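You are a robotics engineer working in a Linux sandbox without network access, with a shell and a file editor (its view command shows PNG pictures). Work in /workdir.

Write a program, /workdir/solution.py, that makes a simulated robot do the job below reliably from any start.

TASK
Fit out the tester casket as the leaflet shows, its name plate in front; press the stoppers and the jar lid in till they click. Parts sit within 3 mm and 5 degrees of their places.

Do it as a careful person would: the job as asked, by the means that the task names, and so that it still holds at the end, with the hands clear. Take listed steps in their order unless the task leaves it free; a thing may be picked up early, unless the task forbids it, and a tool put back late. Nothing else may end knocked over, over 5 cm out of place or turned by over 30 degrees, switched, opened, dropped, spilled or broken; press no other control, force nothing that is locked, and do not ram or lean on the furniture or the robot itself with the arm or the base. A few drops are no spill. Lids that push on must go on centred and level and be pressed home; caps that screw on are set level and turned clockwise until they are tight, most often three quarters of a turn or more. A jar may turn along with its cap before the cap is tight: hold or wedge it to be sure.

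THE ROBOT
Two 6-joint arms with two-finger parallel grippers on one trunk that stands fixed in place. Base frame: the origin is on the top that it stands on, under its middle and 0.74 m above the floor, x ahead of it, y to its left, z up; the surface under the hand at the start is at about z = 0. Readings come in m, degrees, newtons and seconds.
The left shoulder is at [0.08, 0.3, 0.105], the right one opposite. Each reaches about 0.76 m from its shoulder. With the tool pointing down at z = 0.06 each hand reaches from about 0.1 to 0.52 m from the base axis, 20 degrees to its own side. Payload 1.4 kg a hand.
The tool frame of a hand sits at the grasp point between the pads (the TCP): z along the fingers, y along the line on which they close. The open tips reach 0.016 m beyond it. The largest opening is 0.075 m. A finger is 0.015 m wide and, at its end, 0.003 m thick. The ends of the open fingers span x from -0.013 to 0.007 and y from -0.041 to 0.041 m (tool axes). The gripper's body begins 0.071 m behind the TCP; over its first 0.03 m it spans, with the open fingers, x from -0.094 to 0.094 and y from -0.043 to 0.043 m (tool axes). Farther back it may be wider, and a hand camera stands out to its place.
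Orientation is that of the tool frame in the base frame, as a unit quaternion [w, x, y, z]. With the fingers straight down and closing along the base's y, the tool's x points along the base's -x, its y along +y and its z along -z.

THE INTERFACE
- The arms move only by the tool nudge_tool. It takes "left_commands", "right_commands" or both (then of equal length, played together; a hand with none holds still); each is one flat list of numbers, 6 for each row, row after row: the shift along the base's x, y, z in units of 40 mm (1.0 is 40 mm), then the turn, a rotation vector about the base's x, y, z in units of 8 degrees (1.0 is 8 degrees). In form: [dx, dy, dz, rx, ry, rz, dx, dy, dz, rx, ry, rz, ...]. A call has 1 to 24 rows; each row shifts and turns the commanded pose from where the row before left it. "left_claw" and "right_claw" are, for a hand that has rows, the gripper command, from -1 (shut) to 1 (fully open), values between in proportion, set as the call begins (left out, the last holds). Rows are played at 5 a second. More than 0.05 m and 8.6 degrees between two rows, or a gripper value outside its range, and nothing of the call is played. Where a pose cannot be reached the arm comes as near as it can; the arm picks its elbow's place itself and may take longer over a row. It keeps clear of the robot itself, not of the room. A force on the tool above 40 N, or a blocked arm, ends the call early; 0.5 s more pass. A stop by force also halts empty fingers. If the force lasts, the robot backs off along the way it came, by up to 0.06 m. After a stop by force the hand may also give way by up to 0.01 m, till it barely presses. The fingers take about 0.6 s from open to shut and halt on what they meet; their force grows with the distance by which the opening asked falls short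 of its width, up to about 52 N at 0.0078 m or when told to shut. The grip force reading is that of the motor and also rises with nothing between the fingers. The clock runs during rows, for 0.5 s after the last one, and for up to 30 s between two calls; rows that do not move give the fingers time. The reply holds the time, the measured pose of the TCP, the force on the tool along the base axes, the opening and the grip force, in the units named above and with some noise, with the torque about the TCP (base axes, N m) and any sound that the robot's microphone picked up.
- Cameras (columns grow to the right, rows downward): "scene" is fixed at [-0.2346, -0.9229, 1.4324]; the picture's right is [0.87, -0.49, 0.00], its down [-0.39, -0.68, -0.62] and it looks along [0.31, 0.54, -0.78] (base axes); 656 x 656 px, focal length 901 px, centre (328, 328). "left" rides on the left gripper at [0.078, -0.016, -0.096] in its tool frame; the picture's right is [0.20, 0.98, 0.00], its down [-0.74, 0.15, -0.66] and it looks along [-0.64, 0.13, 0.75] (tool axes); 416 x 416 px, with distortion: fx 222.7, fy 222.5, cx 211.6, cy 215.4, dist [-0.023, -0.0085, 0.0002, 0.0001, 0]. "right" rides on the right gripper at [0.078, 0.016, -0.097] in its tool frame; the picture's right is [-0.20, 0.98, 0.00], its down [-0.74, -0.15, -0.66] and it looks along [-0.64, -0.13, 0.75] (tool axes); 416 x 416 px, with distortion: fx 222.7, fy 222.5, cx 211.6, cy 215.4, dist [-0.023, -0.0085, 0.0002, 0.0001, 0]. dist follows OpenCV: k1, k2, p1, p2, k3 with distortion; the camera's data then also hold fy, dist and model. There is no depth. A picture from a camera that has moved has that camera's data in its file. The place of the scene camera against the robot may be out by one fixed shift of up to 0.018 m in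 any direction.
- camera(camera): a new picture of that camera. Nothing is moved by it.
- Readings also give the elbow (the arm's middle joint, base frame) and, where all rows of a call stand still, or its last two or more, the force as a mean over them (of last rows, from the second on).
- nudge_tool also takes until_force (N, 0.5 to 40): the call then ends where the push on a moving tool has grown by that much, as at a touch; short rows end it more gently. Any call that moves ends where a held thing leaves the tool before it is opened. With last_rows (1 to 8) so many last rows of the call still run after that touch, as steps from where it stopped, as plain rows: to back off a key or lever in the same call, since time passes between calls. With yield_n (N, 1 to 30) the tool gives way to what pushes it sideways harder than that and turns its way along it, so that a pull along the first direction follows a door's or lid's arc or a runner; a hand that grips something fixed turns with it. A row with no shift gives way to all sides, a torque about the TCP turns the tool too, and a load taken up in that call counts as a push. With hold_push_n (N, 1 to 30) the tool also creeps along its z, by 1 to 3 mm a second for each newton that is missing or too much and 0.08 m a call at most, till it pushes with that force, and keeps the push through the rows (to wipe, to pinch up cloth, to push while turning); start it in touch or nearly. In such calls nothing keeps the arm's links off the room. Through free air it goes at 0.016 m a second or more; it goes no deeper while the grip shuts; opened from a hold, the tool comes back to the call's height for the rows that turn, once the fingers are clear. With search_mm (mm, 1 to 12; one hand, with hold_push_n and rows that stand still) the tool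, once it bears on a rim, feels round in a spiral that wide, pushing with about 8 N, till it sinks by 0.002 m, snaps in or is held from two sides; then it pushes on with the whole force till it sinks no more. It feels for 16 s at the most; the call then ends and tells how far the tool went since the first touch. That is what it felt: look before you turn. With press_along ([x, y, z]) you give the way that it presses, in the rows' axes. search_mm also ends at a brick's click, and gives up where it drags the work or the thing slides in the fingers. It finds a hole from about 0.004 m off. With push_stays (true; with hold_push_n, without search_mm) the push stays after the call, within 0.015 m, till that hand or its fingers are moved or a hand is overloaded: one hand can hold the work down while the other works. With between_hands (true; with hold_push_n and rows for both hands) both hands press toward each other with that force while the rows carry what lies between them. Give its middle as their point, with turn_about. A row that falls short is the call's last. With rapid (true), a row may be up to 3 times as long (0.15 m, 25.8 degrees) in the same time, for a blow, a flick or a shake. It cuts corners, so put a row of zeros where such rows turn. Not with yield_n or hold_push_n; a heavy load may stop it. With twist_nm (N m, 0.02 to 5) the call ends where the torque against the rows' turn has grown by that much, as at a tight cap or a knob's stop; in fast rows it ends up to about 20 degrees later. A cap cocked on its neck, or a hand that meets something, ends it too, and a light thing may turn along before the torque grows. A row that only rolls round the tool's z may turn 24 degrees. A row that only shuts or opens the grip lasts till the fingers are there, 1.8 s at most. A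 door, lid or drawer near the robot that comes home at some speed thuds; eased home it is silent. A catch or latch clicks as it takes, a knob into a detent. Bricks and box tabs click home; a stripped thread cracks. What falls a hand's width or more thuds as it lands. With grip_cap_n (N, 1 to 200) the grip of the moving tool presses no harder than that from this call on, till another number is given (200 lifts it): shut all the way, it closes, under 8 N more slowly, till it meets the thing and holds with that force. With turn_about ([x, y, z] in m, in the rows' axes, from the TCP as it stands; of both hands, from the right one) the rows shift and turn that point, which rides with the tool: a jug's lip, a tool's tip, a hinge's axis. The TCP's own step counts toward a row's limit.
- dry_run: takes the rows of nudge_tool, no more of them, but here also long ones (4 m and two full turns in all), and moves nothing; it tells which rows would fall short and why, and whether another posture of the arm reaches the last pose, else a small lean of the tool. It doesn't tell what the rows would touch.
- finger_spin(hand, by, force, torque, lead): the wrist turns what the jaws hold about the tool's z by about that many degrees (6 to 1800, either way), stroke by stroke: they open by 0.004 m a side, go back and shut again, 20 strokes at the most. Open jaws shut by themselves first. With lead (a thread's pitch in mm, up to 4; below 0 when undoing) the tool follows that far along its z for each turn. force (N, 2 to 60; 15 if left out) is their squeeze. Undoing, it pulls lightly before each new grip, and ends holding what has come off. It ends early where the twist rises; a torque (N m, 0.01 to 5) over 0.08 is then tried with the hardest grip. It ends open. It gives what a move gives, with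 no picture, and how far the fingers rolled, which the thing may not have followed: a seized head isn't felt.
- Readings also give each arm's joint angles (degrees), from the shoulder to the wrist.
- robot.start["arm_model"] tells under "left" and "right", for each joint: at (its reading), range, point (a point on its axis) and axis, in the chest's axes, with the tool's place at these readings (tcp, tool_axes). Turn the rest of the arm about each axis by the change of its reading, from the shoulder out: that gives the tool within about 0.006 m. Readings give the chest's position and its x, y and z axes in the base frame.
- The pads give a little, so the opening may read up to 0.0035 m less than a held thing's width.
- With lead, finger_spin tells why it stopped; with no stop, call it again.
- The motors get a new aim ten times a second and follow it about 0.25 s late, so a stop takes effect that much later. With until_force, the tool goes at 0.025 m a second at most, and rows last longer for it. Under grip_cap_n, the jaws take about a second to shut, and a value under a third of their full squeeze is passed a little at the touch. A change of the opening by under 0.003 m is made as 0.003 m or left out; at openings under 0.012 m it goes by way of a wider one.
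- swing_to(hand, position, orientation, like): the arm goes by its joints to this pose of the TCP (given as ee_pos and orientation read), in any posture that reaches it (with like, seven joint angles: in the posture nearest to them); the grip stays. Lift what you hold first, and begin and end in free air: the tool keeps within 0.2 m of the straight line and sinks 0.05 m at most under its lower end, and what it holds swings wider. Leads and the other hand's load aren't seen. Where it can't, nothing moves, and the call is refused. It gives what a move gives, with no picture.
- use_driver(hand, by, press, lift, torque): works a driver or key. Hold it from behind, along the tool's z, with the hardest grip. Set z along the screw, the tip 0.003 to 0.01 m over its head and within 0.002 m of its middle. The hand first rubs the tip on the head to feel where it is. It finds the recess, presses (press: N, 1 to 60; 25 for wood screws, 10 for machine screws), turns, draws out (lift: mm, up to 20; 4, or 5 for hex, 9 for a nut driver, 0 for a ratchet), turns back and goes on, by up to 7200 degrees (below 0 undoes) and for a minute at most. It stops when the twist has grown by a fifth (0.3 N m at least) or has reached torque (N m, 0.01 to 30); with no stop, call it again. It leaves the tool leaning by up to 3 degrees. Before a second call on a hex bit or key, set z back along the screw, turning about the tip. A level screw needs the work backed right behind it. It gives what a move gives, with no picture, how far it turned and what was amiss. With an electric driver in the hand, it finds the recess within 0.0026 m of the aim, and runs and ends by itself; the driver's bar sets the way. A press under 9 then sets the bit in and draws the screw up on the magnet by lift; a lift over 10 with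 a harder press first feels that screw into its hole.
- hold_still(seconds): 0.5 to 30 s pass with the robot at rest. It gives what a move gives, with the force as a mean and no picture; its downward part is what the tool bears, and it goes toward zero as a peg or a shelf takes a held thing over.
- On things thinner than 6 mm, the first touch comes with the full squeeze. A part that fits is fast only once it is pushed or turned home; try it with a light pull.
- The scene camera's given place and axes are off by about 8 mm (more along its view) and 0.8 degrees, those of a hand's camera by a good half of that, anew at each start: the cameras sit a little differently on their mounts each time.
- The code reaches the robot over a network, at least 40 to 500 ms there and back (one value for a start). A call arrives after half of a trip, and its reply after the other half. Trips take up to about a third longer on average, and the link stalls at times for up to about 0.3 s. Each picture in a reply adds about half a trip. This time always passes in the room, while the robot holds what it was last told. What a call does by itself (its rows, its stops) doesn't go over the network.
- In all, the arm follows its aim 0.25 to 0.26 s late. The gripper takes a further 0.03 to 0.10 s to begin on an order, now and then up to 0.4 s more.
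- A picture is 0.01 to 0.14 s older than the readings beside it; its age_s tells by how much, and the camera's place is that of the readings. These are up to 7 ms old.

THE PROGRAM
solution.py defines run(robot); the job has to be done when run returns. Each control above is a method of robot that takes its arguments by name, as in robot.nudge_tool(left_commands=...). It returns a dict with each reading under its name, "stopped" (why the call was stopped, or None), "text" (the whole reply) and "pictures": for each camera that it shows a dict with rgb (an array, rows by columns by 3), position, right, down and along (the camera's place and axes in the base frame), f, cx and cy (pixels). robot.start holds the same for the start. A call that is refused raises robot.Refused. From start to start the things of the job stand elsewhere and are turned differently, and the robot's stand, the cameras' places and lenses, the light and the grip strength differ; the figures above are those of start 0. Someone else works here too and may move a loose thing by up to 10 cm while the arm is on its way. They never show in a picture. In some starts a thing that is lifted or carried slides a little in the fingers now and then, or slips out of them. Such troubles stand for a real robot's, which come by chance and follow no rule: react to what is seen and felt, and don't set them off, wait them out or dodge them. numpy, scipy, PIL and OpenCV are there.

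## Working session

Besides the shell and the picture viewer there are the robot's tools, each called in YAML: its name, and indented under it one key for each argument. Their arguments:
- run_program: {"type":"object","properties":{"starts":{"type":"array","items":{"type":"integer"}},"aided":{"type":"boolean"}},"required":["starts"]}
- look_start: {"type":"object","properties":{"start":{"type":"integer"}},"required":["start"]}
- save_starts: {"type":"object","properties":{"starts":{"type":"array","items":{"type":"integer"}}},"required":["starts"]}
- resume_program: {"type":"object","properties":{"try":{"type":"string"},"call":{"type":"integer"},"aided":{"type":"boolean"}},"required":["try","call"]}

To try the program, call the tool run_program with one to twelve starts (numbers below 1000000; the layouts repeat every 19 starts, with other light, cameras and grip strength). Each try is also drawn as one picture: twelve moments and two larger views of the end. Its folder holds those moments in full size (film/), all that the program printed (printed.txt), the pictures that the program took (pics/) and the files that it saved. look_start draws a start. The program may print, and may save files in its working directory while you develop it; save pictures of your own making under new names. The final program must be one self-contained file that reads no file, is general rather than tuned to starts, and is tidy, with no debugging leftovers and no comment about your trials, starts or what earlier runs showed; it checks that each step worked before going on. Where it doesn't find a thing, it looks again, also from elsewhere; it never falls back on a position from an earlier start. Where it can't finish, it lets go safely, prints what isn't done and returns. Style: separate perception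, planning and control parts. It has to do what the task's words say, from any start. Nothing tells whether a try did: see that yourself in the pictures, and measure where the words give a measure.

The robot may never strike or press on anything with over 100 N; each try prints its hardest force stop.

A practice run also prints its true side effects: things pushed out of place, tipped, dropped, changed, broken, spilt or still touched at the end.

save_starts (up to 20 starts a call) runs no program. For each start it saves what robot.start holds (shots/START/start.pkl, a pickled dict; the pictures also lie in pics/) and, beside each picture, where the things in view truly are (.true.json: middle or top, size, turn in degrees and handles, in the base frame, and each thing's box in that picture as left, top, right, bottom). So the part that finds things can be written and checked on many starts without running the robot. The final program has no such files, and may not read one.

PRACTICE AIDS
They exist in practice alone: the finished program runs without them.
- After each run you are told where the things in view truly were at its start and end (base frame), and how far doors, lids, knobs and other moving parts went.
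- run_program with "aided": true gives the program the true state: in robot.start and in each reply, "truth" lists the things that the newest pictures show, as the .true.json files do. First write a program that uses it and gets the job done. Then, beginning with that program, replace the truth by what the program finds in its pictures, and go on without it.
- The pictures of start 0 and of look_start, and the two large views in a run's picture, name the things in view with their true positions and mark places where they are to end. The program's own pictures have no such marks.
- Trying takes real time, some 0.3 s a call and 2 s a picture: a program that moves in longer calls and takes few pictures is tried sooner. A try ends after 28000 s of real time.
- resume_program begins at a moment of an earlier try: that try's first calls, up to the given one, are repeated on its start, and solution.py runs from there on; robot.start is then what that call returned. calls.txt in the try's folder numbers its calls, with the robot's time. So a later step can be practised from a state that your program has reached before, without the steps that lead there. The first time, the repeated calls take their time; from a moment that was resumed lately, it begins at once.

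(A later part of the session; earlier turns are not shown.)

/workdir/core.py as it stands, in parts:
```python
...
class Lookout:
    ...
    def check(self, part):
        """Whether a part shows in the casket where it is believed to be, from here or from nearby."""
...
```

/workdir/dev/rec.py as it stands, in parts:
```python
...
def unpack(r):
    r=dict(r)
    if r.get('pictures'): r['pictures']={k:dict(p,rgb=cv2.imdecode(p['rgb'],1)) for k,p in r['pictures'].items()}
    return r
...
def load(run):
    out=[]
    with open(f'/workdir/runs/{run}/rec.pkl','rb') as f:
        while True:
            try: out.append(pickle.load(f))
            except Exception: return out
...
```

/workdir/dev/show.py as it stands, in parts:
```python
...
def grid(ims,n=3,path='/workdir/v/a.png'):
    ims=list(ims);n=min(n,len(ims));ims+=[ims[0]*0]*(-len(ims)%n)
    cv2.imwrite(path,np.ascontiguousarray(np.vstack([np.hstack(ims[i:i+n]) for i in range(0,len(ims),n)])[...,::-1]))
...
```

```bash
cd /workdir; cat dev/devrun.py dev/ed.py dev/sm.py dev/show.py dev/rec.py; nproc; free -g
```

```text
import numpy as np,time,traceback,pickle,sys,types,io,rec
def fmt(x):
    if isinstance(x,(float,np.floating)): return '%.2f'%x
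    if isinstance(x,(np.ndarray,list)):
        x=np.asarray(x,float);return '['+' '.join(('%.3f' if np.abs(x).max()<.8 and x.size<4 else '%.1f')%v for v in x.ravel())+']'
    return str(x)
class P(pickle.Pickler):
    def persistent_id(s,o): return s.ids.get(id(o))
class U(pickle.Unpickler):
    def persistent_load(s,k): return s.objs[k]
    def find_class(s,m,n): return s.G[n] if n in s.G and isinstance(s.G[n],type) else super().find_class(m,n)
def shared(G,r):
    d={k:v for k,v in G.items() if type(v).__name__=='Shape' or (isinstance(v,np.ndarray) and v.shape==(4,4))};d['robot']=r
    d.update({k:v for k,v in G.items() if isinstance(v,type) and v.__module__==G['__name__']})
    return d
def dump(G,r,job,name):
    with open(name,'wb') as f:
        p=P(f);p.ids={id(v):k for k,v in shared(G,r).items()};p.dump((job,r.n))
def restore(G,r,path):
    u=U(open('/workdir/runs/'+path,'rb'));u.G=G;u.objs=shared(G,r);return u.load()
def wrap(G,args):
    real=G['run']
    def run(robot):
        r=rec.Rec(robot);log=open('log.txt','w');t0=time.process_time();last=[]
        def note(*a):
            if a[0]=='STEP':
                dump(G,r,a[-1],'state%04d.pkl'%r.n);a=a[:-1]
            s='%d %s'%(r.n,' '.join(map(fmt,a)))
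            if a[0]=='STEP': s+=' (t %.0f cpu %.0f)'%(r.time,time.process_time()-t0)
            if a[0] in('grip','in','measure') and r.truth and r.start.get('truth'):
                nm=a[1].split(' in ')[0];m=[t for t in r.truth if t['name'].endswith(nm)]
                if len(m)==1 or nm=='stopper': s+=' |T '+';'.join('%s %d %d'%(fmt(t['centre']),t['yaw'],t['tilt']) for t in m if len(m)==1 or t['centre'][2]>.03)
            log.write(s+'\n');log.flush()
            if a[0] in('LOST','TROUBLE'): last.append(s)
        G['note']=note
        try:
            if args and args[0].endswith('.pkl'):
                job,r.n=restore(G,r,args[0]);exec(open('/workdir/dev/resume.py').read(),G,dict(job=job,args=args[1:],r=r))
            else: real(r)
        except Exception as e:
            log.write(traceback.format_exc());print('EXC',r.n,repr(e)[:300],[f.name+':%d'%f.lineno for f in traceback.extract_tb(e.__traceback__)][2:])
        for s in last[:6]: print(s[:150])
        print('calls',r.n,'t %.0f cpu %.0f'%(r.time,time.process_time()-t0));log.close()
    return run
def sub(path, old, new, count=1):
    path='/workdir/src/'+path
    s=open(path).read(); assert s.count(old)>=1,(path,old); open(path,'w').write(s.replace(old,new,count))
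def cut(path, start, end, new):
    path='/workdir/src/'+path
    s=open(path).read(); a=s.index(start); b=s.index(end,a) if end else len(s); open(path,'w').write(s[:a]+new+s[b:])
"""sm.py NNN : one short summary per start of a run"""
import sys,glob,re
for d in sorted(sum([glob.glob(f'/workdir/runs/{a}_start*') for a in sys.argv[1:]],[])):
    try: L=open(d+'/log.txt').read().splitlines()
    except Exception: continue
    steps=[l for l in L if ' STEP ' in l];bad=[re.sub(r'TROUBLE ','',l)[:70] for l in L if 'TROUBLE' in l or 'LOST' in l]
    c=lambda s:sum(s in l for l in L)
    print(d.split('/')[-1],'steps',len(steps),'snap',sum(l.endswith('snap') for l in L),'enter',c(' entered '),'stops',c(' set down '),'slot',c(' slot '),steps[-1].split('(')[-1],'|','; '.join(bad)[:600])
"""show.py RUN call[:k] ... : replay a run offline and draw the fits made at these calls into v/a.png"""
import sys,os,glob,runpy,traceback;sys.path[:0]=['/workdir','/workdir/dev']
import numpy as np,cv2,rec,devrun
np.set_printoptions(precision=2,suppress=True,linewidth=200)
def replay(run,stop,first=None,hook=None,prog=None):
    os.makedirs('/tmp/rp',exist_ok=True);os.chdir('/tmp/rp')
    src=open(prog or f'/workdir/runs/{run}/solution.py').read().split('\nimport sys;sys.path')[0]
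    import types;M=types.ModuleType('sol');sys.modules['sol']=M;G=M.__dict__;exec(compile(src,'sol','exec'),G)
    r=rec.Replay(run,stop+1)
    if hook: hook(G,r)
    states=sorted(p for p in glob.glob(f'/workdir/runs/{run}/state*.pkl') if int(p[-8:-4])<=(first or stop)-1)
    try:
        if states:
            job,r.n=devrun.restore(G,r,states[-1].split('/runs/')[1]);r.n-=getattr(job,'n0',0);job.carry_on()
        else: G['run'](r)
    except BaseException as e:
        if not isinstance(e,rec.End): traceback.print_exc(limit=-3)
        elif 'diverged' in str(e): print(e)
        tb=e.__traceback__;L={}
        while tb: L[tb.tb_frame.f_code.co_name]=tb.tb_frame.f_locals;tb=tb.tb_next
        return G,L
    return G,{}
def crop(view,layers,size=380,text='',k=None):
    P=np.vstack([p for p,c in layers if len(p)] or [np.array([[0,0],[415,345]])]);c=(P.min(0)+P.max(0))/2;k=k or max(np.ptp(P,axis=0).max()/2+12,30);k=min(k,208)
    c=np.clip(c,k,416-k);S=size/(2*k);A=np.array([[-S,0,S*(c[0]+k)],[0,-S,S*(c[1]+k)]])
    im=cv2.warpAffine(np.ascontiguousarray(view.rgb),A,(size,size),flags=cv2.INTER_CUBIC)
    for p,col in layers:
        for q in p@A[:,:2].T+A[:,2]: cv2.circle(im,(int(q[0]*16),int(q[1]*16)),16,col,-1,cv2.LINE_AA,4)
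    cv2.putText(im,text,(3,13),0,.45,(0,0,255),1);return im
def grid(ims,n=3,path='/workdir/v/a.png'):
    ims=list(ims);n=min(n,len(ims));ims+=[ims[0]*0]*(-len(ims)%n)
    cv2.imwrite(path,np.ascontiguousarray(np.vstack([np.hstack(ims[i:i+n]) for i in range(0,len(ims),n)])[...,::-1]))
if __name__=='__main__':
    if os.path.exists('/workdir/v/a.png'): os.remove('/workdir/v/a.png')
    run=sys.argv[1];want=[tuple(map(int,a.split(':'))) for a in sys.argv[2:]];calls=[w[0] for w in want];ims=[];cnt={}
    def hook(G,r):
        loc=G['locate']
        def locate(view,model,expected,cov,*a,**k):
            f=loc(view,model,expected,cov,*a,**k);i=cnt[r.n]=cnt.get(r.n,-1)+1
            if (r.n,) in want or (r.n,i) in want:
                e=model(f.pose)[:,:3];p=view.project(G['apply'](f.pose,e));p=p[view.lookup(view.clear,p)]
                ims.append(crop(view,[(p,(0,255,0))],text=f'{r.n}:{i} {f.support:.2f}'))
            return f
        G['locate']=locate
    replay(run,max(calls),min(calls),hook);grid(ims)
import pickle,cv2,numpy as np,time
def pack(r):
    r=dict(r)
    if r.get('pictures'): r['pictures']={k:dict(p,rgb=cv2.imencode('.png',np.asarray(p['rgb']),[cv2.IMWRITE_PNG_COMPRESSION,1])[1]) for k,p in r['pictures'].items()}
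    return r
def unpack(r):
    r=dict(r)
    if r.get('pictures'): r['pictures']={k:dict(p,rgb=cv2.imdecode(p['rgb'],1)) for k,p in r['pictures'].items()}
    return r
class Rec:
    def __init__(s,robot):
        s._r=robot;s.start=robot.start;s.Refused=robot.Refused;s._f=open('rec.pkl','wb');s.n=0;s._put(('start',{},pack(robot.start)));s.truth=robot.start.get('truth');s.time=0
    def _put(s,x): pickle.dump(x,s._f);s._f.flush()
    def __getattr__(s,name):
        def call(**kw):
            r=getattr(s._r,name)(**kw);s.n+=1;s._put((name,kw,pack(r)))
            if r.get('truth'): s.truth=r['truth']
            s.time=r.get('time_s',s.time)
            return r
        return call
def load(run):
    out=[]
    with open(f'/workdir/runs/{run}/rec.pkl','rb') as f:
        while True:
            try: out.append(pickle.load(f))
            except Exception: return out
class End(BaseException): pass
class Replay:
    class Refused(Exception): pass
    def __init__(s,run,stop=None): s.log=load(run)[:stop];s.start=unpack(s.log[0][2]);s.n=0;s.truth=s.start.get('truth');s.time=0
    def __getattr__(s,name):
        def call(**kw):
            s.n+=1
            if s.n>=len(s.log): raise End('end of record')
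            if s.log[s.n][0]!=name: raise End(f'diverged at {s.n}: {name} vs {s.log[s.n][0]}')
            r=unpack(s.log[s.n][2])
            if r.get('truth'): s.truth=r['truth']
            s.time=r.get('time_s',s.time)
            return r
        return call
2
               total        used        free      shared  buff/cache   available
Mem:               3           0           3           0           0           3
Swap:              0           0           0
```

```bash
cd /workdir; python3 dev/sm.py 020; awk '$1>=570 && $1<=680' runs/020_start0/log.txt | cut -c1-200
```

```text
020_start0 steps 20 snap 5 enter 15 stops 8 slot 30 t 1886 cpu 120) | 535 LOST purple decanter [0.408 0.288 0.000]; 610 LOST stopper [0.185 -0.025 0.069]; 690 the stopper of the white decanter has moved; 1113 the part was not found; 1183 the part was not found; 1251 the part was not found; 1321 the part was not found
020_start1 steps 22 snap 7 enter 15 stops 7 slot 35 t 1944 cpu 129) | 447 the left arm was stopped (stopped in row 7 (left hand): the held t; 450 LOST yellow decanter [0.477 0.265 0.029]
020_start2 steps 20 snap 5 enter 23 stops 8 slot 32 t 1682 cpu 109) | 127 LOST casket [0.300 -0.229 -0.000]; 969 no way to carry the stopper; 971 no way to carry the stopper; 973 no way to carry the stopper; 974 no way to carry the stopper
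020_start3 steps 22 snap 7 enter 16 stops 8 slot 29 t 1942 cpu 108) | 
020_start4 steps 12 snap 0 enter 5 stops 2 slot 31 t 819 cpu 49) | 442 the left arm was stopped (stopped in row 11 (left hand): the held ; 442 the left arm was stopped (stopped in row 11 (left hand): the held ; 445 LOST white decanter [0.176 0.069 0.080]; 597 the part was not found; 671 the part was not found; 744 the part was not found
020_start5 steps 6 snap 0 enter 0 stops 3 slot 32 t 520 cpu 37) | 289 LOST short divider [0.404 -0.118 0.007]; 318 LOST short divider [0.402 -0.121 0.007]; 346 LOST short divider [0.459 -0.175 0.007]; 374 LOST short divider [0.459 -0.067 0.007]; 402 LOST short divider [0.459 -0.176 0.007]; 429 LOST short divider [0.459 -0.176 0.007]; 454 LOST short divider [0.459 -0.175 0.007]; 479 LOST short divider [0.459 -0.175 0.007]; 506 LOST short divider [0.459 -0.174 0.007]; 530 LOST short divider [0.459 -0.176 0.007]; 541 the short divider was not picked up; 559 LOST short divider [0.459 -0.177 0.007]; 586 LOST short divider [0.459 -0.177 0.007]; 613 LOST short divi
572 measure casket 0.83 180 [0.1 0.8 0.5] [0.052 0.151 -0.095] |T [0.206 -0.006 0.021] -90 0
572 measure purple decanter 0.76 172 [-0.7 0.9 -0.4] [-0.002 -0.227 -0.136] |T [0.184 0.058 0.042] 0 0
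572 in purple decanter [-1.4 -0.8 -0.2] |T [0.184 0.058 0.042] 0 0
572 STEP stopper of the white decanter (t 1020 cpu 56)
572 plan stopper right 1.33 True tilt 0.00 [0.319 -0.205] [0.185 -0.024]
576 measure stopper 0.84 51 [-1.1 -2.5 -0.3] [-0.0 -0.0 -3.6] |T 
581 measure stopper 0.68 59 [-0.717 0.210 -0.292] [0.016 0.004 -0.001] |T 
586 took stopper [-0.1 0.0 0.5 -0.0 -0.0 0.0] 15.80
591 grip stopper 0.51 0.75 36 [4.6 0.2 -4.0 0.1 -0.4 -0.0] |T 
591 measure casket 0.83 257 [0.5 -0.3 -1.1] [-0.058 0.044 0.098] |T [0.206 -0.006 0.021] -90 0
591 measure white decanter 0.72 197 [0.3 -0.7 1.3] [-0.032 -0.081 0.464] |T [0.186 -0.026 0.042] -90 0
596 over [-0.0 0.6 2.9]
597 entered [0.6 -0.3 -5.5]
601 measure casket 0.74 263 [-0.005 -0.137 0.171] [-0.041 -0.023 -0.072] |T [0.206 -0.006 0.021] -90 0
601 measure stopper 0.49 61 [-1.1 1.4 -0.6] [0.023 -0.155 -0.000] |T 
604 measure casket 0.85 214 [0.272 0.671 0.331] [0.005 0.098 -0.078] |T [0.206 -0.006 0.021] -90 0
604 measure stopper 0.90 51 [-2.2 0.8 -1.5] [0.151 -0.310 0.002] |T 
604 in stopper of the white decanter [2.0 -0.1 6.2]
604 regrip left 0.64 0.00
610 measure stopper 0.48 61 [5.1 -0.2 0.6] [-0.397 0.492 -0.001] |T 
610 LOST stopper [0.185 -0.025 0.069]
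```

```bash
cd /workdir; awk '$1>=425 && $1<=470' runs/020_start4/log.txt | cut -c1-200; echo; awk '$1>=430 && $1<=475' runs/020_start1/log.txt | cut -c1-200; ls runs/020_start4; df -h /workdir | tail -1; du -sh runs
```

```text
426 measure casket 0.82 244 [0.720 0.333 0.117] [-0.075 0.001 0.063] |T [0.213 0.001 0.021] -90 0
426 measure red decanter 0.70 205 [-1.1 0.9 -0.6] [-0.0 -0.0 -1.5] |T [0.233 0.064 0.042] 89 0
426 in red decanter [-0.5 -1.0 -0.3] |T [0.233 0.064 0.042] 89 0
426 STEP white decanter (t 819 cpu 49)
426 plan white decanter left 0.22 True tilt 0.00 [0.100 0.120] [0.192 -0.022]
429 measure white decanter 0.81 155 [-1.3 -0.6 1.1] [0.045 0.138 -0.342] |T [0.099 0.122 0.032] -90 0
433 measure white decanter 0.78 218 [1.0 -0.6 -0.0] [-0.188 -0.190 0.541] |T [0.099 0.122 0.032] -90 0
438 took white decanter [-0.1 -0.5 0.6 -0.1 0.2 -0.0] 17.90
442 TROUBLE the left arm was stopped (stopped in row 11 (left hand): the held thing left the tool; the commanded pose is now the measured one)
442 TROUBLE the left arm was stopped (stopped in row 11 (left hand): the held thing left the tool; the commanded pose is now the measured one)
445 LOST white decanter [0.176 0.069 0.080]

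430 measure casket 0.90 313 [-0.051 0.585 0.305] [0.161 -0.144 0.063] |T [0.209 -0.002 0.021] -90 0
430 measure white decanter 0.74 202 [0.3 -2.0 -0.2] [-0.4 -0.2 -0.9] |T [0.188 -0.025 0.042] 90 0
430 in white decanter [1.0 -0.3 -0.2] |T [0.188 -0.025 0.042] 90 0
430 STEP yellow decanter (t 854 cpu 54)
430 plan yellow decanter left 0.51 True tilt 0.00 [0.475 0.267] [0.188 0.018]
434 measure yellow decanter 0.83 149 [-0.785 -0.550 0.474] [0.1 -0.0 -2.0] |T [0.475 0.265 0.032] 46 0
439 measure yellow decanter 0.69 254 [1.6 -1.4 -0.7] [-0.2 -0.0 1.2] |T [0.475 0.265 0.032] 46 0
445 took yellow decanter [0.1 0.2 0.1 -0.0 -0.0 0.0] 17.40
447 TROUBLE the left arm was stopped (stopped in row 7 (left hand): the held thing left the tool; the commanded pose is now the measured one)
450 LOST yellow decanter [0.477 0.265 0.029]
462 find yellow decanter [0.467 0.263] 37.44 0.83 0.81
462 plan yellow decanter left 0.52 True tilt 0.00 [0.467 0.263] [0.188 0.018]
464 measure yellow decanter 0.88 198 [-1.2 2.5 0.4] [-0.018 0.165 0.618] |T [0.466 0.264 0.032] 38 0
469 measure yellow decanter 0.65 250 [1.4 -2.5 -0.4] [0.045 -0.161 0.574] |T [0.466 0.264 0.032] 38 0
calls.txt
film
film.png
log.txt
pics
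printed.txt
rec.pkl
solution.py
state0003.pkl
state0074.pkl
state0150.pkl
state0188.pkl
state0219.pkl
state0249.pkl
state0282.pkl
state0311.pkl
state0342.pkl
state0370.pkl
state0398.pkl
state0426.pkl
/dev/vda        252G  3.0G   79G   4% /
1.5G	runs
```

```bash
cd /workdir; cat > /tmp/a.py <<'E'
import sys;sys.path[:0]=['/workdir','/workdir/dev']
import rec,numpy as np
np.set_printoptions(precision=3,suppress=True,linewidth=200)
for run,rg in(('020_start4',range(436,446)),('020_start1',range(443,450))):
  L=rec.load(run)
  for i in rg:
    n,kw,r=L[i]
    print(i,n,{k:(len(v)//6 if 'commands' in k else v) for k,v in kw.items() if k not in('like','orientation')},r['time_s'],r.get('left_ee_pos'),r.get('left_grip_width'),r.get('left_grasp_force'),r.get('left_ft_force'),r.get('heard'),r.get('stopped'))
E
python3 /tmp/a.py; cat runs/020_start4/printed.txt | tail -30
```

```text
436 nudge_tool {'left_commands': 3} 834.2 [0.0949, 0.1078, 0.0722] 0.0315 0.1 [1.8, 0.2, -2.0] None None
437 nudge_tool {'left_commands': 3} 835.4 [0.0959, 0.1063, 0.0708] 0.0315 0.1 [-2.5, 2.1, -1.0] None None
438 nudge_tool {'left_commands': 2, 'left_claw': -1.0} 836.7 [0.0962, 0.1056, 0.0707] 0.0179 53.3 [-1.1, 2.1, 0.0] None None
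439 nudge_tool {'left_commands': 7} 838.7 [0.0967, 0.1061, 0.0991] 0.0179 52.7 [-0.9, -1.6, -3.4] None None
440 nudge_tool {'left_commands': 24} 844.2 [0.1443, 0.0917, 0.1374] 0.0179 52.3 [-0.3, 5.2, -4.1] None None
441 nudge_tool {'left_commands': 24} 846.8 [0.1692, 0.0557, 0.1533] 0.0 36.9 [0.0, 0.8, -1.1] None stopped in row 11 (left hand): the held thing left the tool; the commanded pose is now the measured one
442 swing_to {'hand': 'left', 'position': [0.16920000000000007, 0.05569999999999989, 0.15329999999999996]} 847.7 [0.1694, 0.0556, 0.1533] 0.0 36.3 [0.6, 0.2, -0.1] None None
443 nudge_tool {'left_commands': 2} 848.7 [0.1694, 0.0556, 0.1533] 0.0 36.4 [0.3, -0.2, -0.2] None None
444 nudge_tool {'left_commands': 2, 'left_claw': -0.15733333333333321} 849.9 [0.1695, 0.0556, 0.1533] 0.032 0.1 [0.2, -0.3, 0.0] None None
445 nudge_tool {'left_commands': 7} 851.9 [0.1711, 0.0559, 0.1806] 0.032 0.1 [-1.4, 2.9, -2.4] None None
443 nudge_tool {'left_commands': 3} 885.3 [0.4808, 0.2568, 0.0694] 0.0315 0.2 [1.8, 0.1, 1.6] None None
444 nudge_tool {'left_commands': 3} 886.6 [0.4792, 0.2567, 0.0698] 0.0315 0.2 [-5.2, 2.1, -1.6] None None
445 nudge_tool {'left_commands': 2, 'left_claw': -1.0} 887.9 [0.4789, 0.2564, 0.0697] 0.0174 50.3 [-5.5, 1.7, 0.0] None None
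446 nudge_tool {'left_commands': 7} 889.6 [0.4801, 0.2583, 0.0998] 0.0 33.8 [0.8, -0.3, -0.9] None stopped in row 7 (left hand): the held thing left the tool; the commanded pose is now the measured one
447 swing_to {'hand': 'left', 'position': [0.4800999999999998, 0.2583, 0.09979999999999997]} 890.6 [0.4802, 0.2578, 0.0992] 0.0 33.8 [-0.8, 0.0, -0.5] None None
448 nudge_tool {'left_commands': 2} 891.6 [0.4803, 0.2575, 0.0992] 0.0 33.7 [2.5, -0.5, 1.5] None None
449 nudge_tool {'left_commands': 2, 'left_claw': -0.15733333333333321} 892.9 [0.4802, 0.2577, 0.0992] 0.032 0.1 [1.6, -1.0, 1.4] None None
Stopped: the part was not found. Not done: white decanter, yellow decanter, purple decanter, stopper of the white decanter, stopper of the yellow decanter, stopper of the purple decanter, stopper of the blue decanter, stopper of the green decanter, stopper of the red decanter, lid of the jar, the last look.
442 TROUBLE the left arm was stopped (stopped in row 11 (left hand): the held thing left the tool; the commanded pose is now the measured one)
442 TROUBLE the left arm was stopped (stopped in row 11 (left hand): the held thing left the tool; the commanded pose is now the measured one)
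445 LOST white decanter [0.176 0.069 0.080]
597 TROUBLE the part was not found
671 TROUBLE the part was not found
744 TROUBLE the part was not found
calls 747 t 1445 cpu 72
```

View /workdir/runs/020_start4/film.png

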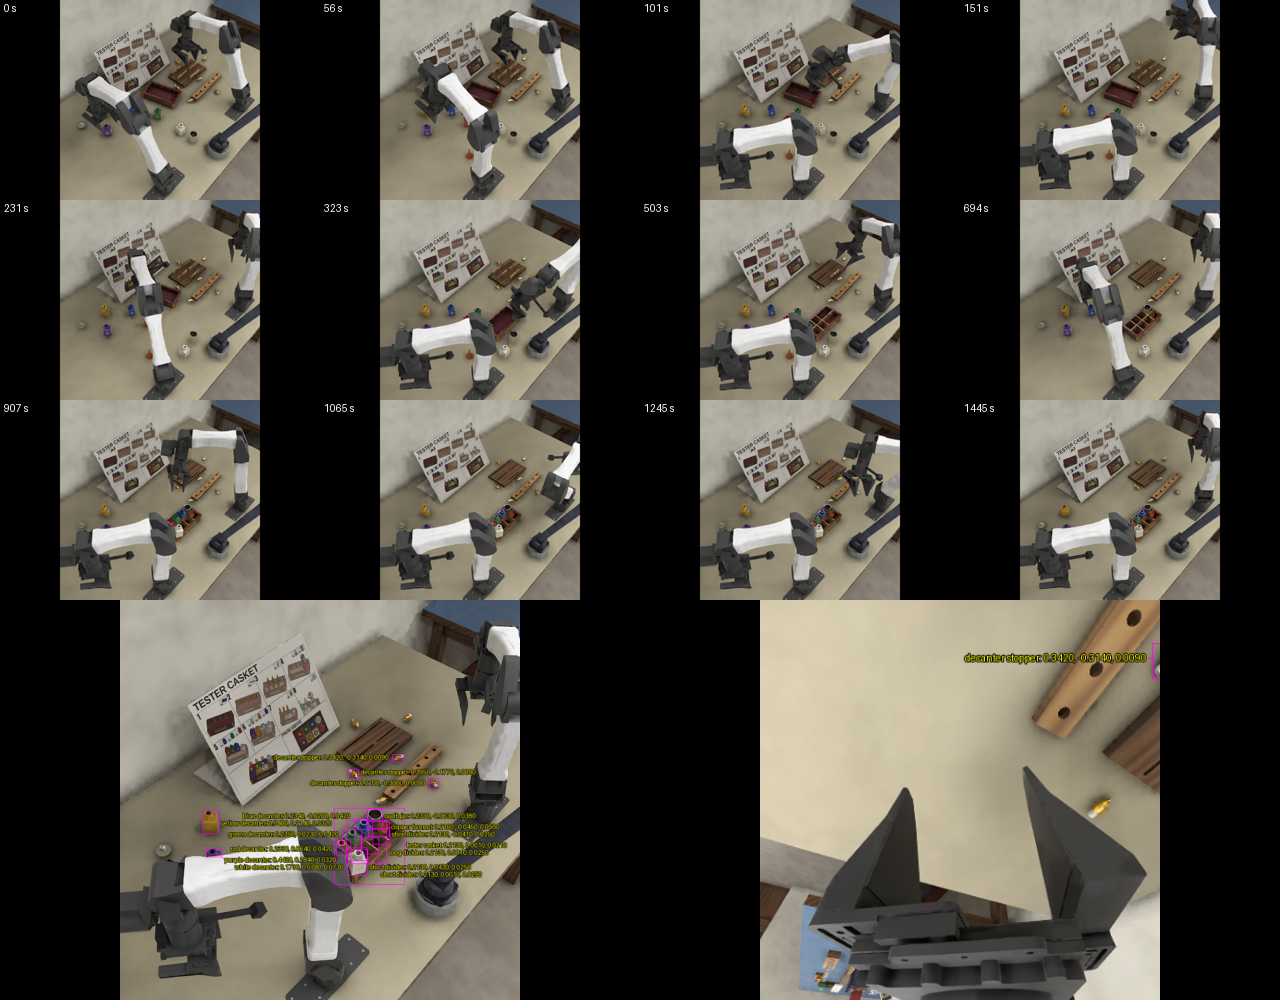

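```bash
cd /workdir; cat > /tmp/a.py <<'E'
import sys;sys.path[:0]=['/workdir','/workdir/dev']
import rec,numpy as np
L=rec.load(sys.argv[1]);last=None
for i,(n,kw,r) in enumerate(L):
    for t in r.get('truth') or []:
        if sys.argv[2] in t['name']:
            s=(tuple(np.round(t['centre'],3).tolist()),t['yaw'],t['tilt'])
            if last is None or np.abs(np.array(s[0])-last[0]).max()>.0015: print(i,t['name'],s);last=s
E
cp /tmp/a.py dev/track.py; python3 dev/track.py 020_start4 funnel; awk '$1>=282 && $1<=345' runs/020_start4/log.txt | cut -c1-160;  awk '$1>=280 && $1<=320' runs/020_start5/log.txt | cut -c1-160
```

```text
5 copper funnel ((0.208, 0.237, 0.028), -95.0, 0)
296 copper funnel ((0.208, 0.236, 0.057), -95.0, 1)
297 copper funnel ((0.253, 0.15, 0.089), 173.0, 0)
298 copper funnel ((0.21, -0.036, 0.09), 81.0, 0)
299 copper funnel ((0.191, -0.059, 0.088), 69.0, 0)
302 copper funnel ((0.19, -0.06, 0.07), 69.0, 1)
304 copper funnel ((0.191, -0.063, 0.071), 69.0, 1)
306 copper funnel ((0.19, -0.061, 0.06), 69.0, 1)
307 copper funnel ((0.19, -0.061, 0.038), 70.0, 1)
396 copper funnel ((0.216, -0.045, 0.05), -122.0, 104)
282 measure casket 0.90 294 [0.036 0.159 0.189] [0.029 -0.021 -0.086] |T [0.213 0.001 0.021] -90 0
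282 measure short divider 1.00 63 [-0.0 -0.9 -0.1] [0.057 0.031 -0.131]
282 in short divider [0.585 -0.190 -0.180]
282 STEP funnel (t 554 cpu 38)
282 plan funnel left 0.39 True tilt 0.00 [0.205 0.237] [0.192 -0.062]
285 measure funnel 0.63 122 [1.8 -0.3 0.0] [-0.217 -0.177 -0.004] |T [0.208 0.237 0.028] -95 0
289 measure funnel 0.92 117 [1.4 -1.1 0.1] [0.366 0.227 0.000] |T [0.208 0.237 0.028] -95 0
295 took funnel [-0.4 -0.4 -0.2 -0.1 0.1 -0.0] 5.30
301 grip funnel 0.78 0.91 67 [-0.7 -0.1 -0.0 0.1 0.1 -0.0] |T [0.191 -0.059 0.088] 69 0
301 measure casket 0.90 319 [-1.1 -2.0 -0.1] [0.179 0.002 0.003] |T [0.213 0.001 0.021] -90 0
305 over [-0.7 1.0 3.1]
306 entered [0.4 0.1 -8.3]
307 seated [0.2 -1.0 -0.1]
311 measure casket 0.92 299 [0.8 0.9 0.3] [0.064 0.065 0.123] |T [0.213 0.001 0.021] -90 0
311 measure funnel 0.84 91 [-2.3 0.8 0.7] [0.109 -0.026 -0.001] |T [0.190 -0.060 0.038] 70 0
311 in funnel [-1.8 -2.5 0.6] |T [0.190 -0.060 0.038] 70 0
311 STEP jar (t 606 cpu 40)
311 plan jar right 0.47 True tilt 0.00 [0.116 0.037] [0.234 -0.064]
316 measure jar 0.95 133 [0.222 0.249 -0.488] [-0.0 0.0 4.6] |T [0.116 0.037 0.028] -32 0
320 measure jar 0.70 205 [1.0 -0.8 0.3] [0.019 -0.024 -0.000] |T [0.116 0.037 0.028] -32 0
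326 took jar [-0.1 0.2 0.4 0.0 -0.0 0.1] 33.80
332 grip jar 0.88 0.90 137 [0.2 0.3 0.5 0.0 -0.2 -0.0] |T [0.234 -0.065 0.088] 158 0
332 measure casket 0.92 335 [-0.0 1.0 -0.2] [-0.225 -0.091 0.163] |T [0.213 0.001 0.021] -90 0
336 over [-0.7 -1.6 3.7]
337 entered [0.6 -0.0 -9.1]
338 seated [0.256 0.639 -0.713]
342 measure casket 0.94 318 [1.3 -1.2 -0.1] [-0.048 0.005 -0.338] |T [0.213 0.001 0.021] -90 0
342 measure jar 0.95 169 [-0.8 0.4 -0.0] [0.002 0.243 0.000] |T [0.233 -0.063 0.038] 159 0
342 in jar [0.2 -1.2 -0.4] |T [0.233 -0.063 0.038] 159 0
342 STEP blue decanter (t 671 cpu 44)
342 plan blue decanter left 0.43 True tilt 15.00 [0.446 0.120] [0.235 -0.022]
286 took short divider [1.5 -2.2 -9.4 1.1 0.5 -0.2] 0.00
289 LOST short divider [0.404 -0.118 0.007]
301 find short divider [0.454 -0.074] -92.89 0.75 0.86
301 find short divider [0.450 -0.171] -92.91 0.59 0.89
301 find short divider [0.403 -0.121] -93.34 1.00 0.89
301 plan short divider right 1.39 True tilt 0.00 [0.403 -0.121] [0.207 -0.046]
303 measure short divider 0.59 88 [-0.9 0.5 -0.2] [0.018 -0.008 0.498]
308 measure short divider 0.58 81 [-0.310 -0.166 0.167] [-0.004 0.017 0.280]
315 took short divider [-0.3 -3.1 -9.8 1.5 -0.1 -0.1] 0.00
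318 LOST short divider [0.402 -0.121 0.007]
```

```bash
cd /workdir; awk '$1>=255 && $1<=287' runs/020_start5/log.txt | cut -c1-160; python3 dev/track.py 020_start5 "rack"; python3 - <<'E'
import sys;sys.path[:0]=['/workdir','/workdir/dev']
import rec,numpy as np
L=rec.load('020_start5');last=None
for i,(n,kw,r) in enumerate(L[:330]):
    s=[(np.round(t['centre'],3).tolist(),t['yaw'],t['tilt']) for t in r.get('truth') or [] if 'short' in t['name'] and t['centre'][0]>.35 and t['centre'][0]<.43]
    if s and s!=last: print(i,s);last=s
E
python3 dev/show.py 020_start5 303 308
```

```text
255 slot [4.0 0.0 5.5 -6.5 -1.4] [3.0 -0.8 2.5 -9.7 -0.9]
256 slot [2.0 0.0 5.5 -6.5 -1.4] [2.9 0.6 2.4 -9.6 -1.2]
257 slot [0.0 0.0 5.5 -6.5 -1.4] [1.8 1.4 2.6 -9.5 -1.5]
258 slot [-2.0 0.0 5.5 -6.5 -1.4] [1.8 3.5 2.7 -9.3 -1.6]
259 slot [-4.0 0.0 5.5 -6.5 -1.4] [0.8 4.6 2.5 -9.4 -1.6]
260 slot [-6.0 0.0 5.5 -6.5 -1.4] [-0.2 5.1 5.4 -7.2 -2.4]
261 slot [-0.2 -0.2 6.5 -5.5 3.0] [0.0 -0.0 5.3 -8.3 -1.2]
262 slot [0.0 0.0 8.5 6.0 3.0] [0.4 0.1 7.6 3.9 -1.2]
263 slot [0.4 0.1 9.0 9.0 0.5] [0.3 0.1 8.4 8.3 -1.0]
264 slot [0.4 0.1 16.4 16.4 0.5] [0.5 0.3 17.6 17.2 -0.8]
265 slot [0.4 0.1 24.4 24.4 0.0] [0.5 0.1 26.0 25.7 -1.0]
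266 slot [0.4 0.1 32.4 32.4 0.0] [0.6 0.2 33.0 32.7 -1.2]
267 slot [0.4 0.1 33.0 33.0 0.0] [0.6 0.3 32.9 32.6 -1.2]
271 measure casket 0.89 335 [-0.077 0.053 -0.155] [0.067 -0.005 0.014] |T [0.208 -0.005 0.021] -90 0
271 measure short divider 0.92 78 [0.4 -0.5 0.9] [0.144 0.036 -0.191]
271 in short divider [1.5 -0.0 0.5]
271 STEP short divider (t 520 cpu 37)
271 plan short divider right 1.40 True tilt 0.00 [0.408 -0.121] [0.207 -0.046]
274 measure short divider 0.65 88 [-3.5 2.4 0.0] [0.0 -0.0 -0.9]
279 measure short divider 0.52 88 [-0.362 -0.259 -0.188] [0.0 0.0 -1.7]
286 took short divider [1.5 -2.2 -9.4 1.1 0.5 -0.2] 0.00
0 [([0.408, -0.12, 0.022], -92.0, 0)]
211 [([0.407, -0.12, 0.022], -92.0, 0)]
243 [([0.411, -0.119, 0.022], -93.0, 0)]
281 [([0.411, -0.12, 0.022], -93.0, 3)]
282 [([0.411, -0.12, 0.022], -93.0, 5)]
283 [([0.412, -0.12, 0.022], -93.0, 7)]
284 [([0.412, -0.12, 0.022], -93.0, 10)]
285 [([0.412, -0.12, 0.022], -93.0, 11)]
286 [([0.41, -0.119, 0.022], -93.0, 3)]
288 [([0.41, -0.119, 0.022], -93.0, 1)]
310 [([0.412, -0.12, 0.022], -93.0, 10)]
315 [([0.412, -0.12, 0.022], -93.0, 9)]
317 [([0.414, -0.12, 0.022], -92.0, 10)]
```

View /workdir/v/a.png

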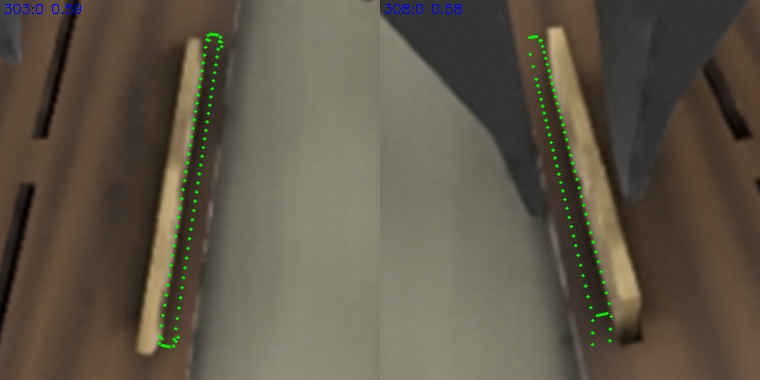

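```bash
cd /workdir; cat > dev/pics.py <<'E'
"""pics.py RUN a b [step] [cols] [size]: the program's pictures between two calls into v/a.png"""
import sys,os;sys.path[:0]=['/workdir','/workdir/dev']
import rec,numpy as np,cv2
from show import grid
if os.path.exists('/workdir/v/a.png'): os.remove('/workdir/v/a.png')
L=rec.load(sys.argv[1]);a,b=int(sys.argv[2]),int(sys.argv[3]);st,n,S=[int(x) for x in (sys.argv[4:]+['1','4','300'][len(sys.argv)-4:])];ims=[]
for i in range(a,min(b+1,len(L))):
    for k,p in (rec.unpack(L[i][2]).get('pictures') or {}).items():
        if L[i][0]=='camera':
            im=cv2.resize(np.ascontiguousarray(p['rgb'][::-1,::-1]),(S,S),interpolation=cv2.INTER_AREA if S<416 else cv2.INTER_CUBIC);cv2.putText(im,f'{i} {k}',(3,13),0,.45,(0,0,255),1);ims.append(im)
grid(ims[::st],n)
E
python3 dev/pics.py 020_start4 330 400; awk '$1>=342 && $1<=398' runs/020_start4/log.txt | cut -c1-160
```

```text
342 measure casket 0.94 318 [1.3 -1.2 -0.1] [-0.048 0.005 -0.338] |T [0.213 0.001 0.021] -90 0
342 measure jar 0.95 169 [-0.8 0.4 -0.0] [0.002 0.243 0.000] |T [0.233 -0.063 0.038] 159 0
342 in jar [0.2 -1.2 -0.4] |T [0.233 -0.063 0.038] 159 0
342 STEP blue decanter (t 671 cpu 44)
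342 plan blue decanter left 0.43 True tilt 15.00 [0.446 0.120] [0.235 -0.022]
347 measure blue decanter 0.67 147 [1.6 0.3 0.3] [0.1 -0.1 -2.5] |T [0.447 0.121 0.032] -122 0
351 measure blue decanter 0.74 214 [-0.606 0.034 -0.458] [-0.044 -0.116 0.332] |T [0.447 0.121 0.032] -122 0
356 took blue decanter [-0.4 0.2 -0.2 -0.0 -0.1 -0.1] 17.90
360 grip blue decanter 0.68 0.74 177 [0.8 0.7 -0.9 -0.5 0.2 -0.2] |T [0.235 -0.019 0.090] 178 1
360 measure casket 0.89 152 [-2.2 -1.0 -0.1] [0.083 0.127 -0.089] |T [0.213 0.001 0.021] -90 0
364 over [0.4 0.3 3.7]
365 entered [-0.5 -0.7 -9.9]
366 seated [-0.358 -0.215 -0.023]
370 measure casket 0.82 160 [1.1 -0.0 -0.2] [0.034 -0.051 0.175] |T [0.213 0.001 0.021] -90 0
370 measure blue decanter 0.70 187 [-0.041 -0.140 -0.511] [0.079 0.040 0.134] |T [0.233 -0.020 0.042] 177 0
370 in blue decanter [-0.217 -0.256 -0.585] |T [0.233 -0.020 0.042] 177 0
370 STEP green decanter (t 722 cpu 46)
370 plan green decanter left 0.30 True tilt 0.00 [0.332 0.047] [0.235 0.019]
374 measure green decanter 0.64 201 [1.3 -0.2 0.0] [0.112 0.159 -0.592] |T [0.333 0.047 0.032] 129 0
379 measure green decanter 0.62 246 [-1.3 -0.5 -0.2] [-0.044 -0.073 -0.599] |T [0.333 0.047 0.032] 129 0
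384 took green decanter [0.2 -0.4 0.6 0.3 0.0 -0.1] 17.90
388 grip green decanter 0.81 0.80 184 [0.0 0.6 -0.7 -0.2 0.2 -0.3] |T [0.234 0.020 0.092] -179 1
388 measure casket 0.87 257 [-1.0 1.0 0.1] [-0.071 0.096 -0.061] |T [0.213 0.001 0.021] -90 0
392 over [0.2 -0.7 3.1]
393 entered [-0.5 0.0 -8.0]
394 seated [-0.3 -0.4 -1.1]
398 measure casket 0.84 263 [0.485 0.051 -0.153] [0.032 -0.049 0.038] |T [0.213 0.001 0.021] -90 0
398 measure green decanter 0.64 174 [-0.8 1.4 0.2] [-0.0 0.0 1.5] |T [0.235 0.023 0.042] -179 0
398 in green decanter [-1.7 -1.1 0.2] |T [0.235 0.023 0.042] -179 0
398 STEP red decanter (t 771 cpu 47)
398 plan red decanter left 0.23 True tilt 0.00 [0.337 0.115] [0.234 0.062]
```

View /workdir/v/a.png

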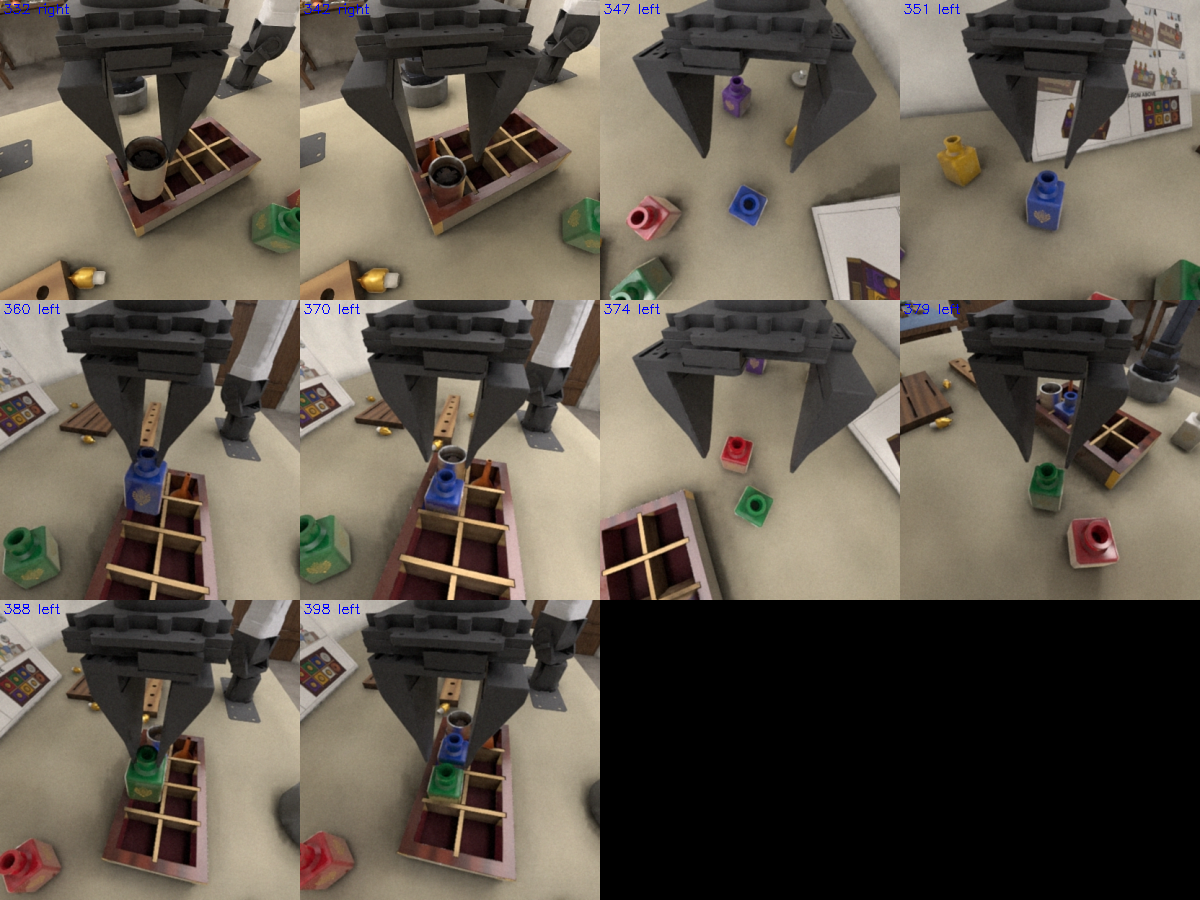

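```bash
cd /workdir; cat > dev/calls.py <<'E'
"""calls.py RUN a b name... : readings and truth"""
import sys;sys.path[:0]=['/workdir','/workdir/dev']
import rec,numpy as np
L=rec.load(sys.argv[1])
for i in range(int(sys.argv[2]),int(sys.argv[3])+1):
    n,kw,r=L[i];s=kw.get('hand') or kw.get('camera') or next((k[:-9] for k in kw if k.endswith('commands')),'left')
    T=[(t['name'].split()[0],np.round(np.array(t['centre'])*1000,1).tolist(),int(t['yaw']),t['tilt']) for t in r.get('truth') or [] if any(a in t['name'] for a in sys.argv[4:])]
    print(i,n[:5],s[0],len(kw.get(s+'_commands',[]))//6,kw.get(s+'_claw','') and round(kw[s+'_claw'],2),r.get('time_s'),r.get(s+'_ee_pos'),r.get(s+'_grip_width'),r.get(s+'_ft_force'),r.get('heard') or '',r.get('stopped') or '',*T)
E
python3 dev/calls.py 020_start4 388 399 funnel green jar blue
```

```text
388 camer l 0  None None None None   ('green', [234.0, 20.0, 92.0], -179, 1) ('blue', [233.0, -20.0, 42.0], 177, 0) ('oudh', [233.0, -63.0, 38.0], 159, 0) ('copper', [190.0, -60.0, 38.0], 70, 0)
389 nudge l 5  758.6 [0.2278, 0.0072, 0.1148] 0.0179 [0.6, -0.8, 1.2]   ('green', [234.0, 23.0, 74.0], -179, 2) ('blue', [233.0, -20.0, 42.0], 177, 0) ('oudh', [233.0, -63.0, 38.0], 159, 0) ('copper', [190.0, -60.0, 38.0], 70, 0)
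390 nudge l 3  759.8 [0.2284, 0.0079, 0.1167] 0.0179 [-1.6, 2.5, -3.2]   ('green', [234.0, 23.0, 76.0], -179, 2) ('blue', [233.0, -20.0, 42.0], 177, 0) ('oudh', [233.0, -63.0, 38.0], 159, 0) ('copper', [190.0, -60.0, 38.0], 70, 0)
391 nudge l 3  761.1 [0.2299, 0.0054, 0.1169] 0.0179 [0.2, -0.8, -1.5]   ('green', [235.0, 21.0, 76.0], -179, 2) ('blue', [233.0, -20.0, 42.0], 177, 0) ('oudh', [233.0, -63.0, 38.0], 159, 0) ('copper', [190.0, -60.0, 38.0], 70, 0)
392 nudge l 3  762.3 [0.2283, 0.0068, 0.1174] 0.0179 [1.0, -2.1, -2.5]   ('green', [234.0, 21.0, 76.0], -179, 2) ('blue', [233.0, -20.0, 42.0], 177, 0) ('oudh', [233.0, -63.0, 38.0], 159, 0) ('copper', [190.0, -60.0, 38.0], 70, 0)
393 nudge l 8  764.5 [0.228, 0.007, 0.1062] 0.0179 [2.3, -3.3, 0.3]   ('green', [234.0, 22.0, 65.0], -179, 2) ('blue', [233.0, -20.0, 42.0], 177, 0) ('oudh', [233.0, -63.0, 38.0], 159, 0) ('copper', [190.0, -60.0, 38.0], 70, 0)
394 nudge l 9  767.0 [0.2277, 0.0064, 0.0825] 0.0179 [0.9, -1.7, 3.3]   ('green', [234.0, 22.0, 42.0], -179, 1) ('blue', [233.0, -20.0, 42.0], 177, 0) ('oudh', [233.0, -63.0, 38.0], 159, 0) ('copper', [190.0, -60.0, 38.0], 70, 0)
395 nudge l 2  768.0 [0.2279, 0.0068, 0.0827] 0.0179 [0.1, -0.3, -0.6]   ('green', [234.0, 22.0, 42.0], -179, 1) ('blue', [233.0, -20.0, 42.0], 177, 0) ('oudh', [233.0, -63.0, 38.0], 159, 0) ('copper', [190.0, -60.0, 38.0], 70, 0)
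396 nudge l 2 -0.16 769.2 [0.2278, 0.0066, 0.0826] 0.032 [0.0, -0.4, 0.3]   ('green', [235.0, 23.0, 42.0], -179, 0) ('blue', [234.0, -20.0, 42.0], 179, 0) ('oudh', [233.0, -63.0, 38.0], 158, 0) ('copper', [216.0, -45.0, 50.0], -122, 104)
397 nudge l 7  771.2 [0.2295, 0.0077, 0.1105] 0.032 [-1.2, -1.4, -2.1]   ('green', [235.0, 23.0, 42.0], -179, 0) ('blue', [234.0, -20.0, 42.0], 179, 0) ('oudh', [233.0, -63.0, 38.0], 158, 0) ('copper', [216.0, -45.0, 50.0], -122, 104)
398 camer l 0  None None None None   ('green', [235.0, 23.0, 42.0], -179, 0) ('blue', [234.0, -20.0, 42.0], 179, 0) ('oudh', [233.0, -63.0, 38.0], 158, 0) ('copper', [216.0, -45.0, 50.0], -122, 104)
399 nudge l 7  774.0 [0.3245, 0.0691, 0.1181] 0.032 [-4.0, 3.5, -1.8]   ('green', [235.0, 23.0, 42.0], -179, 0) ('blue', [234.0, -20.0, 42.0], 179, 0) ('oudh', [233.0, -63.0, 38.0], 158, 0) ('copper', [216.0, -45.0, 50.0], -122, 104)
```

```bash
cd /workdir
python3 dev/show.py 020_start0 591:0 591:1 591:3 601:1 604:1 610
```

```text
(no output)
```

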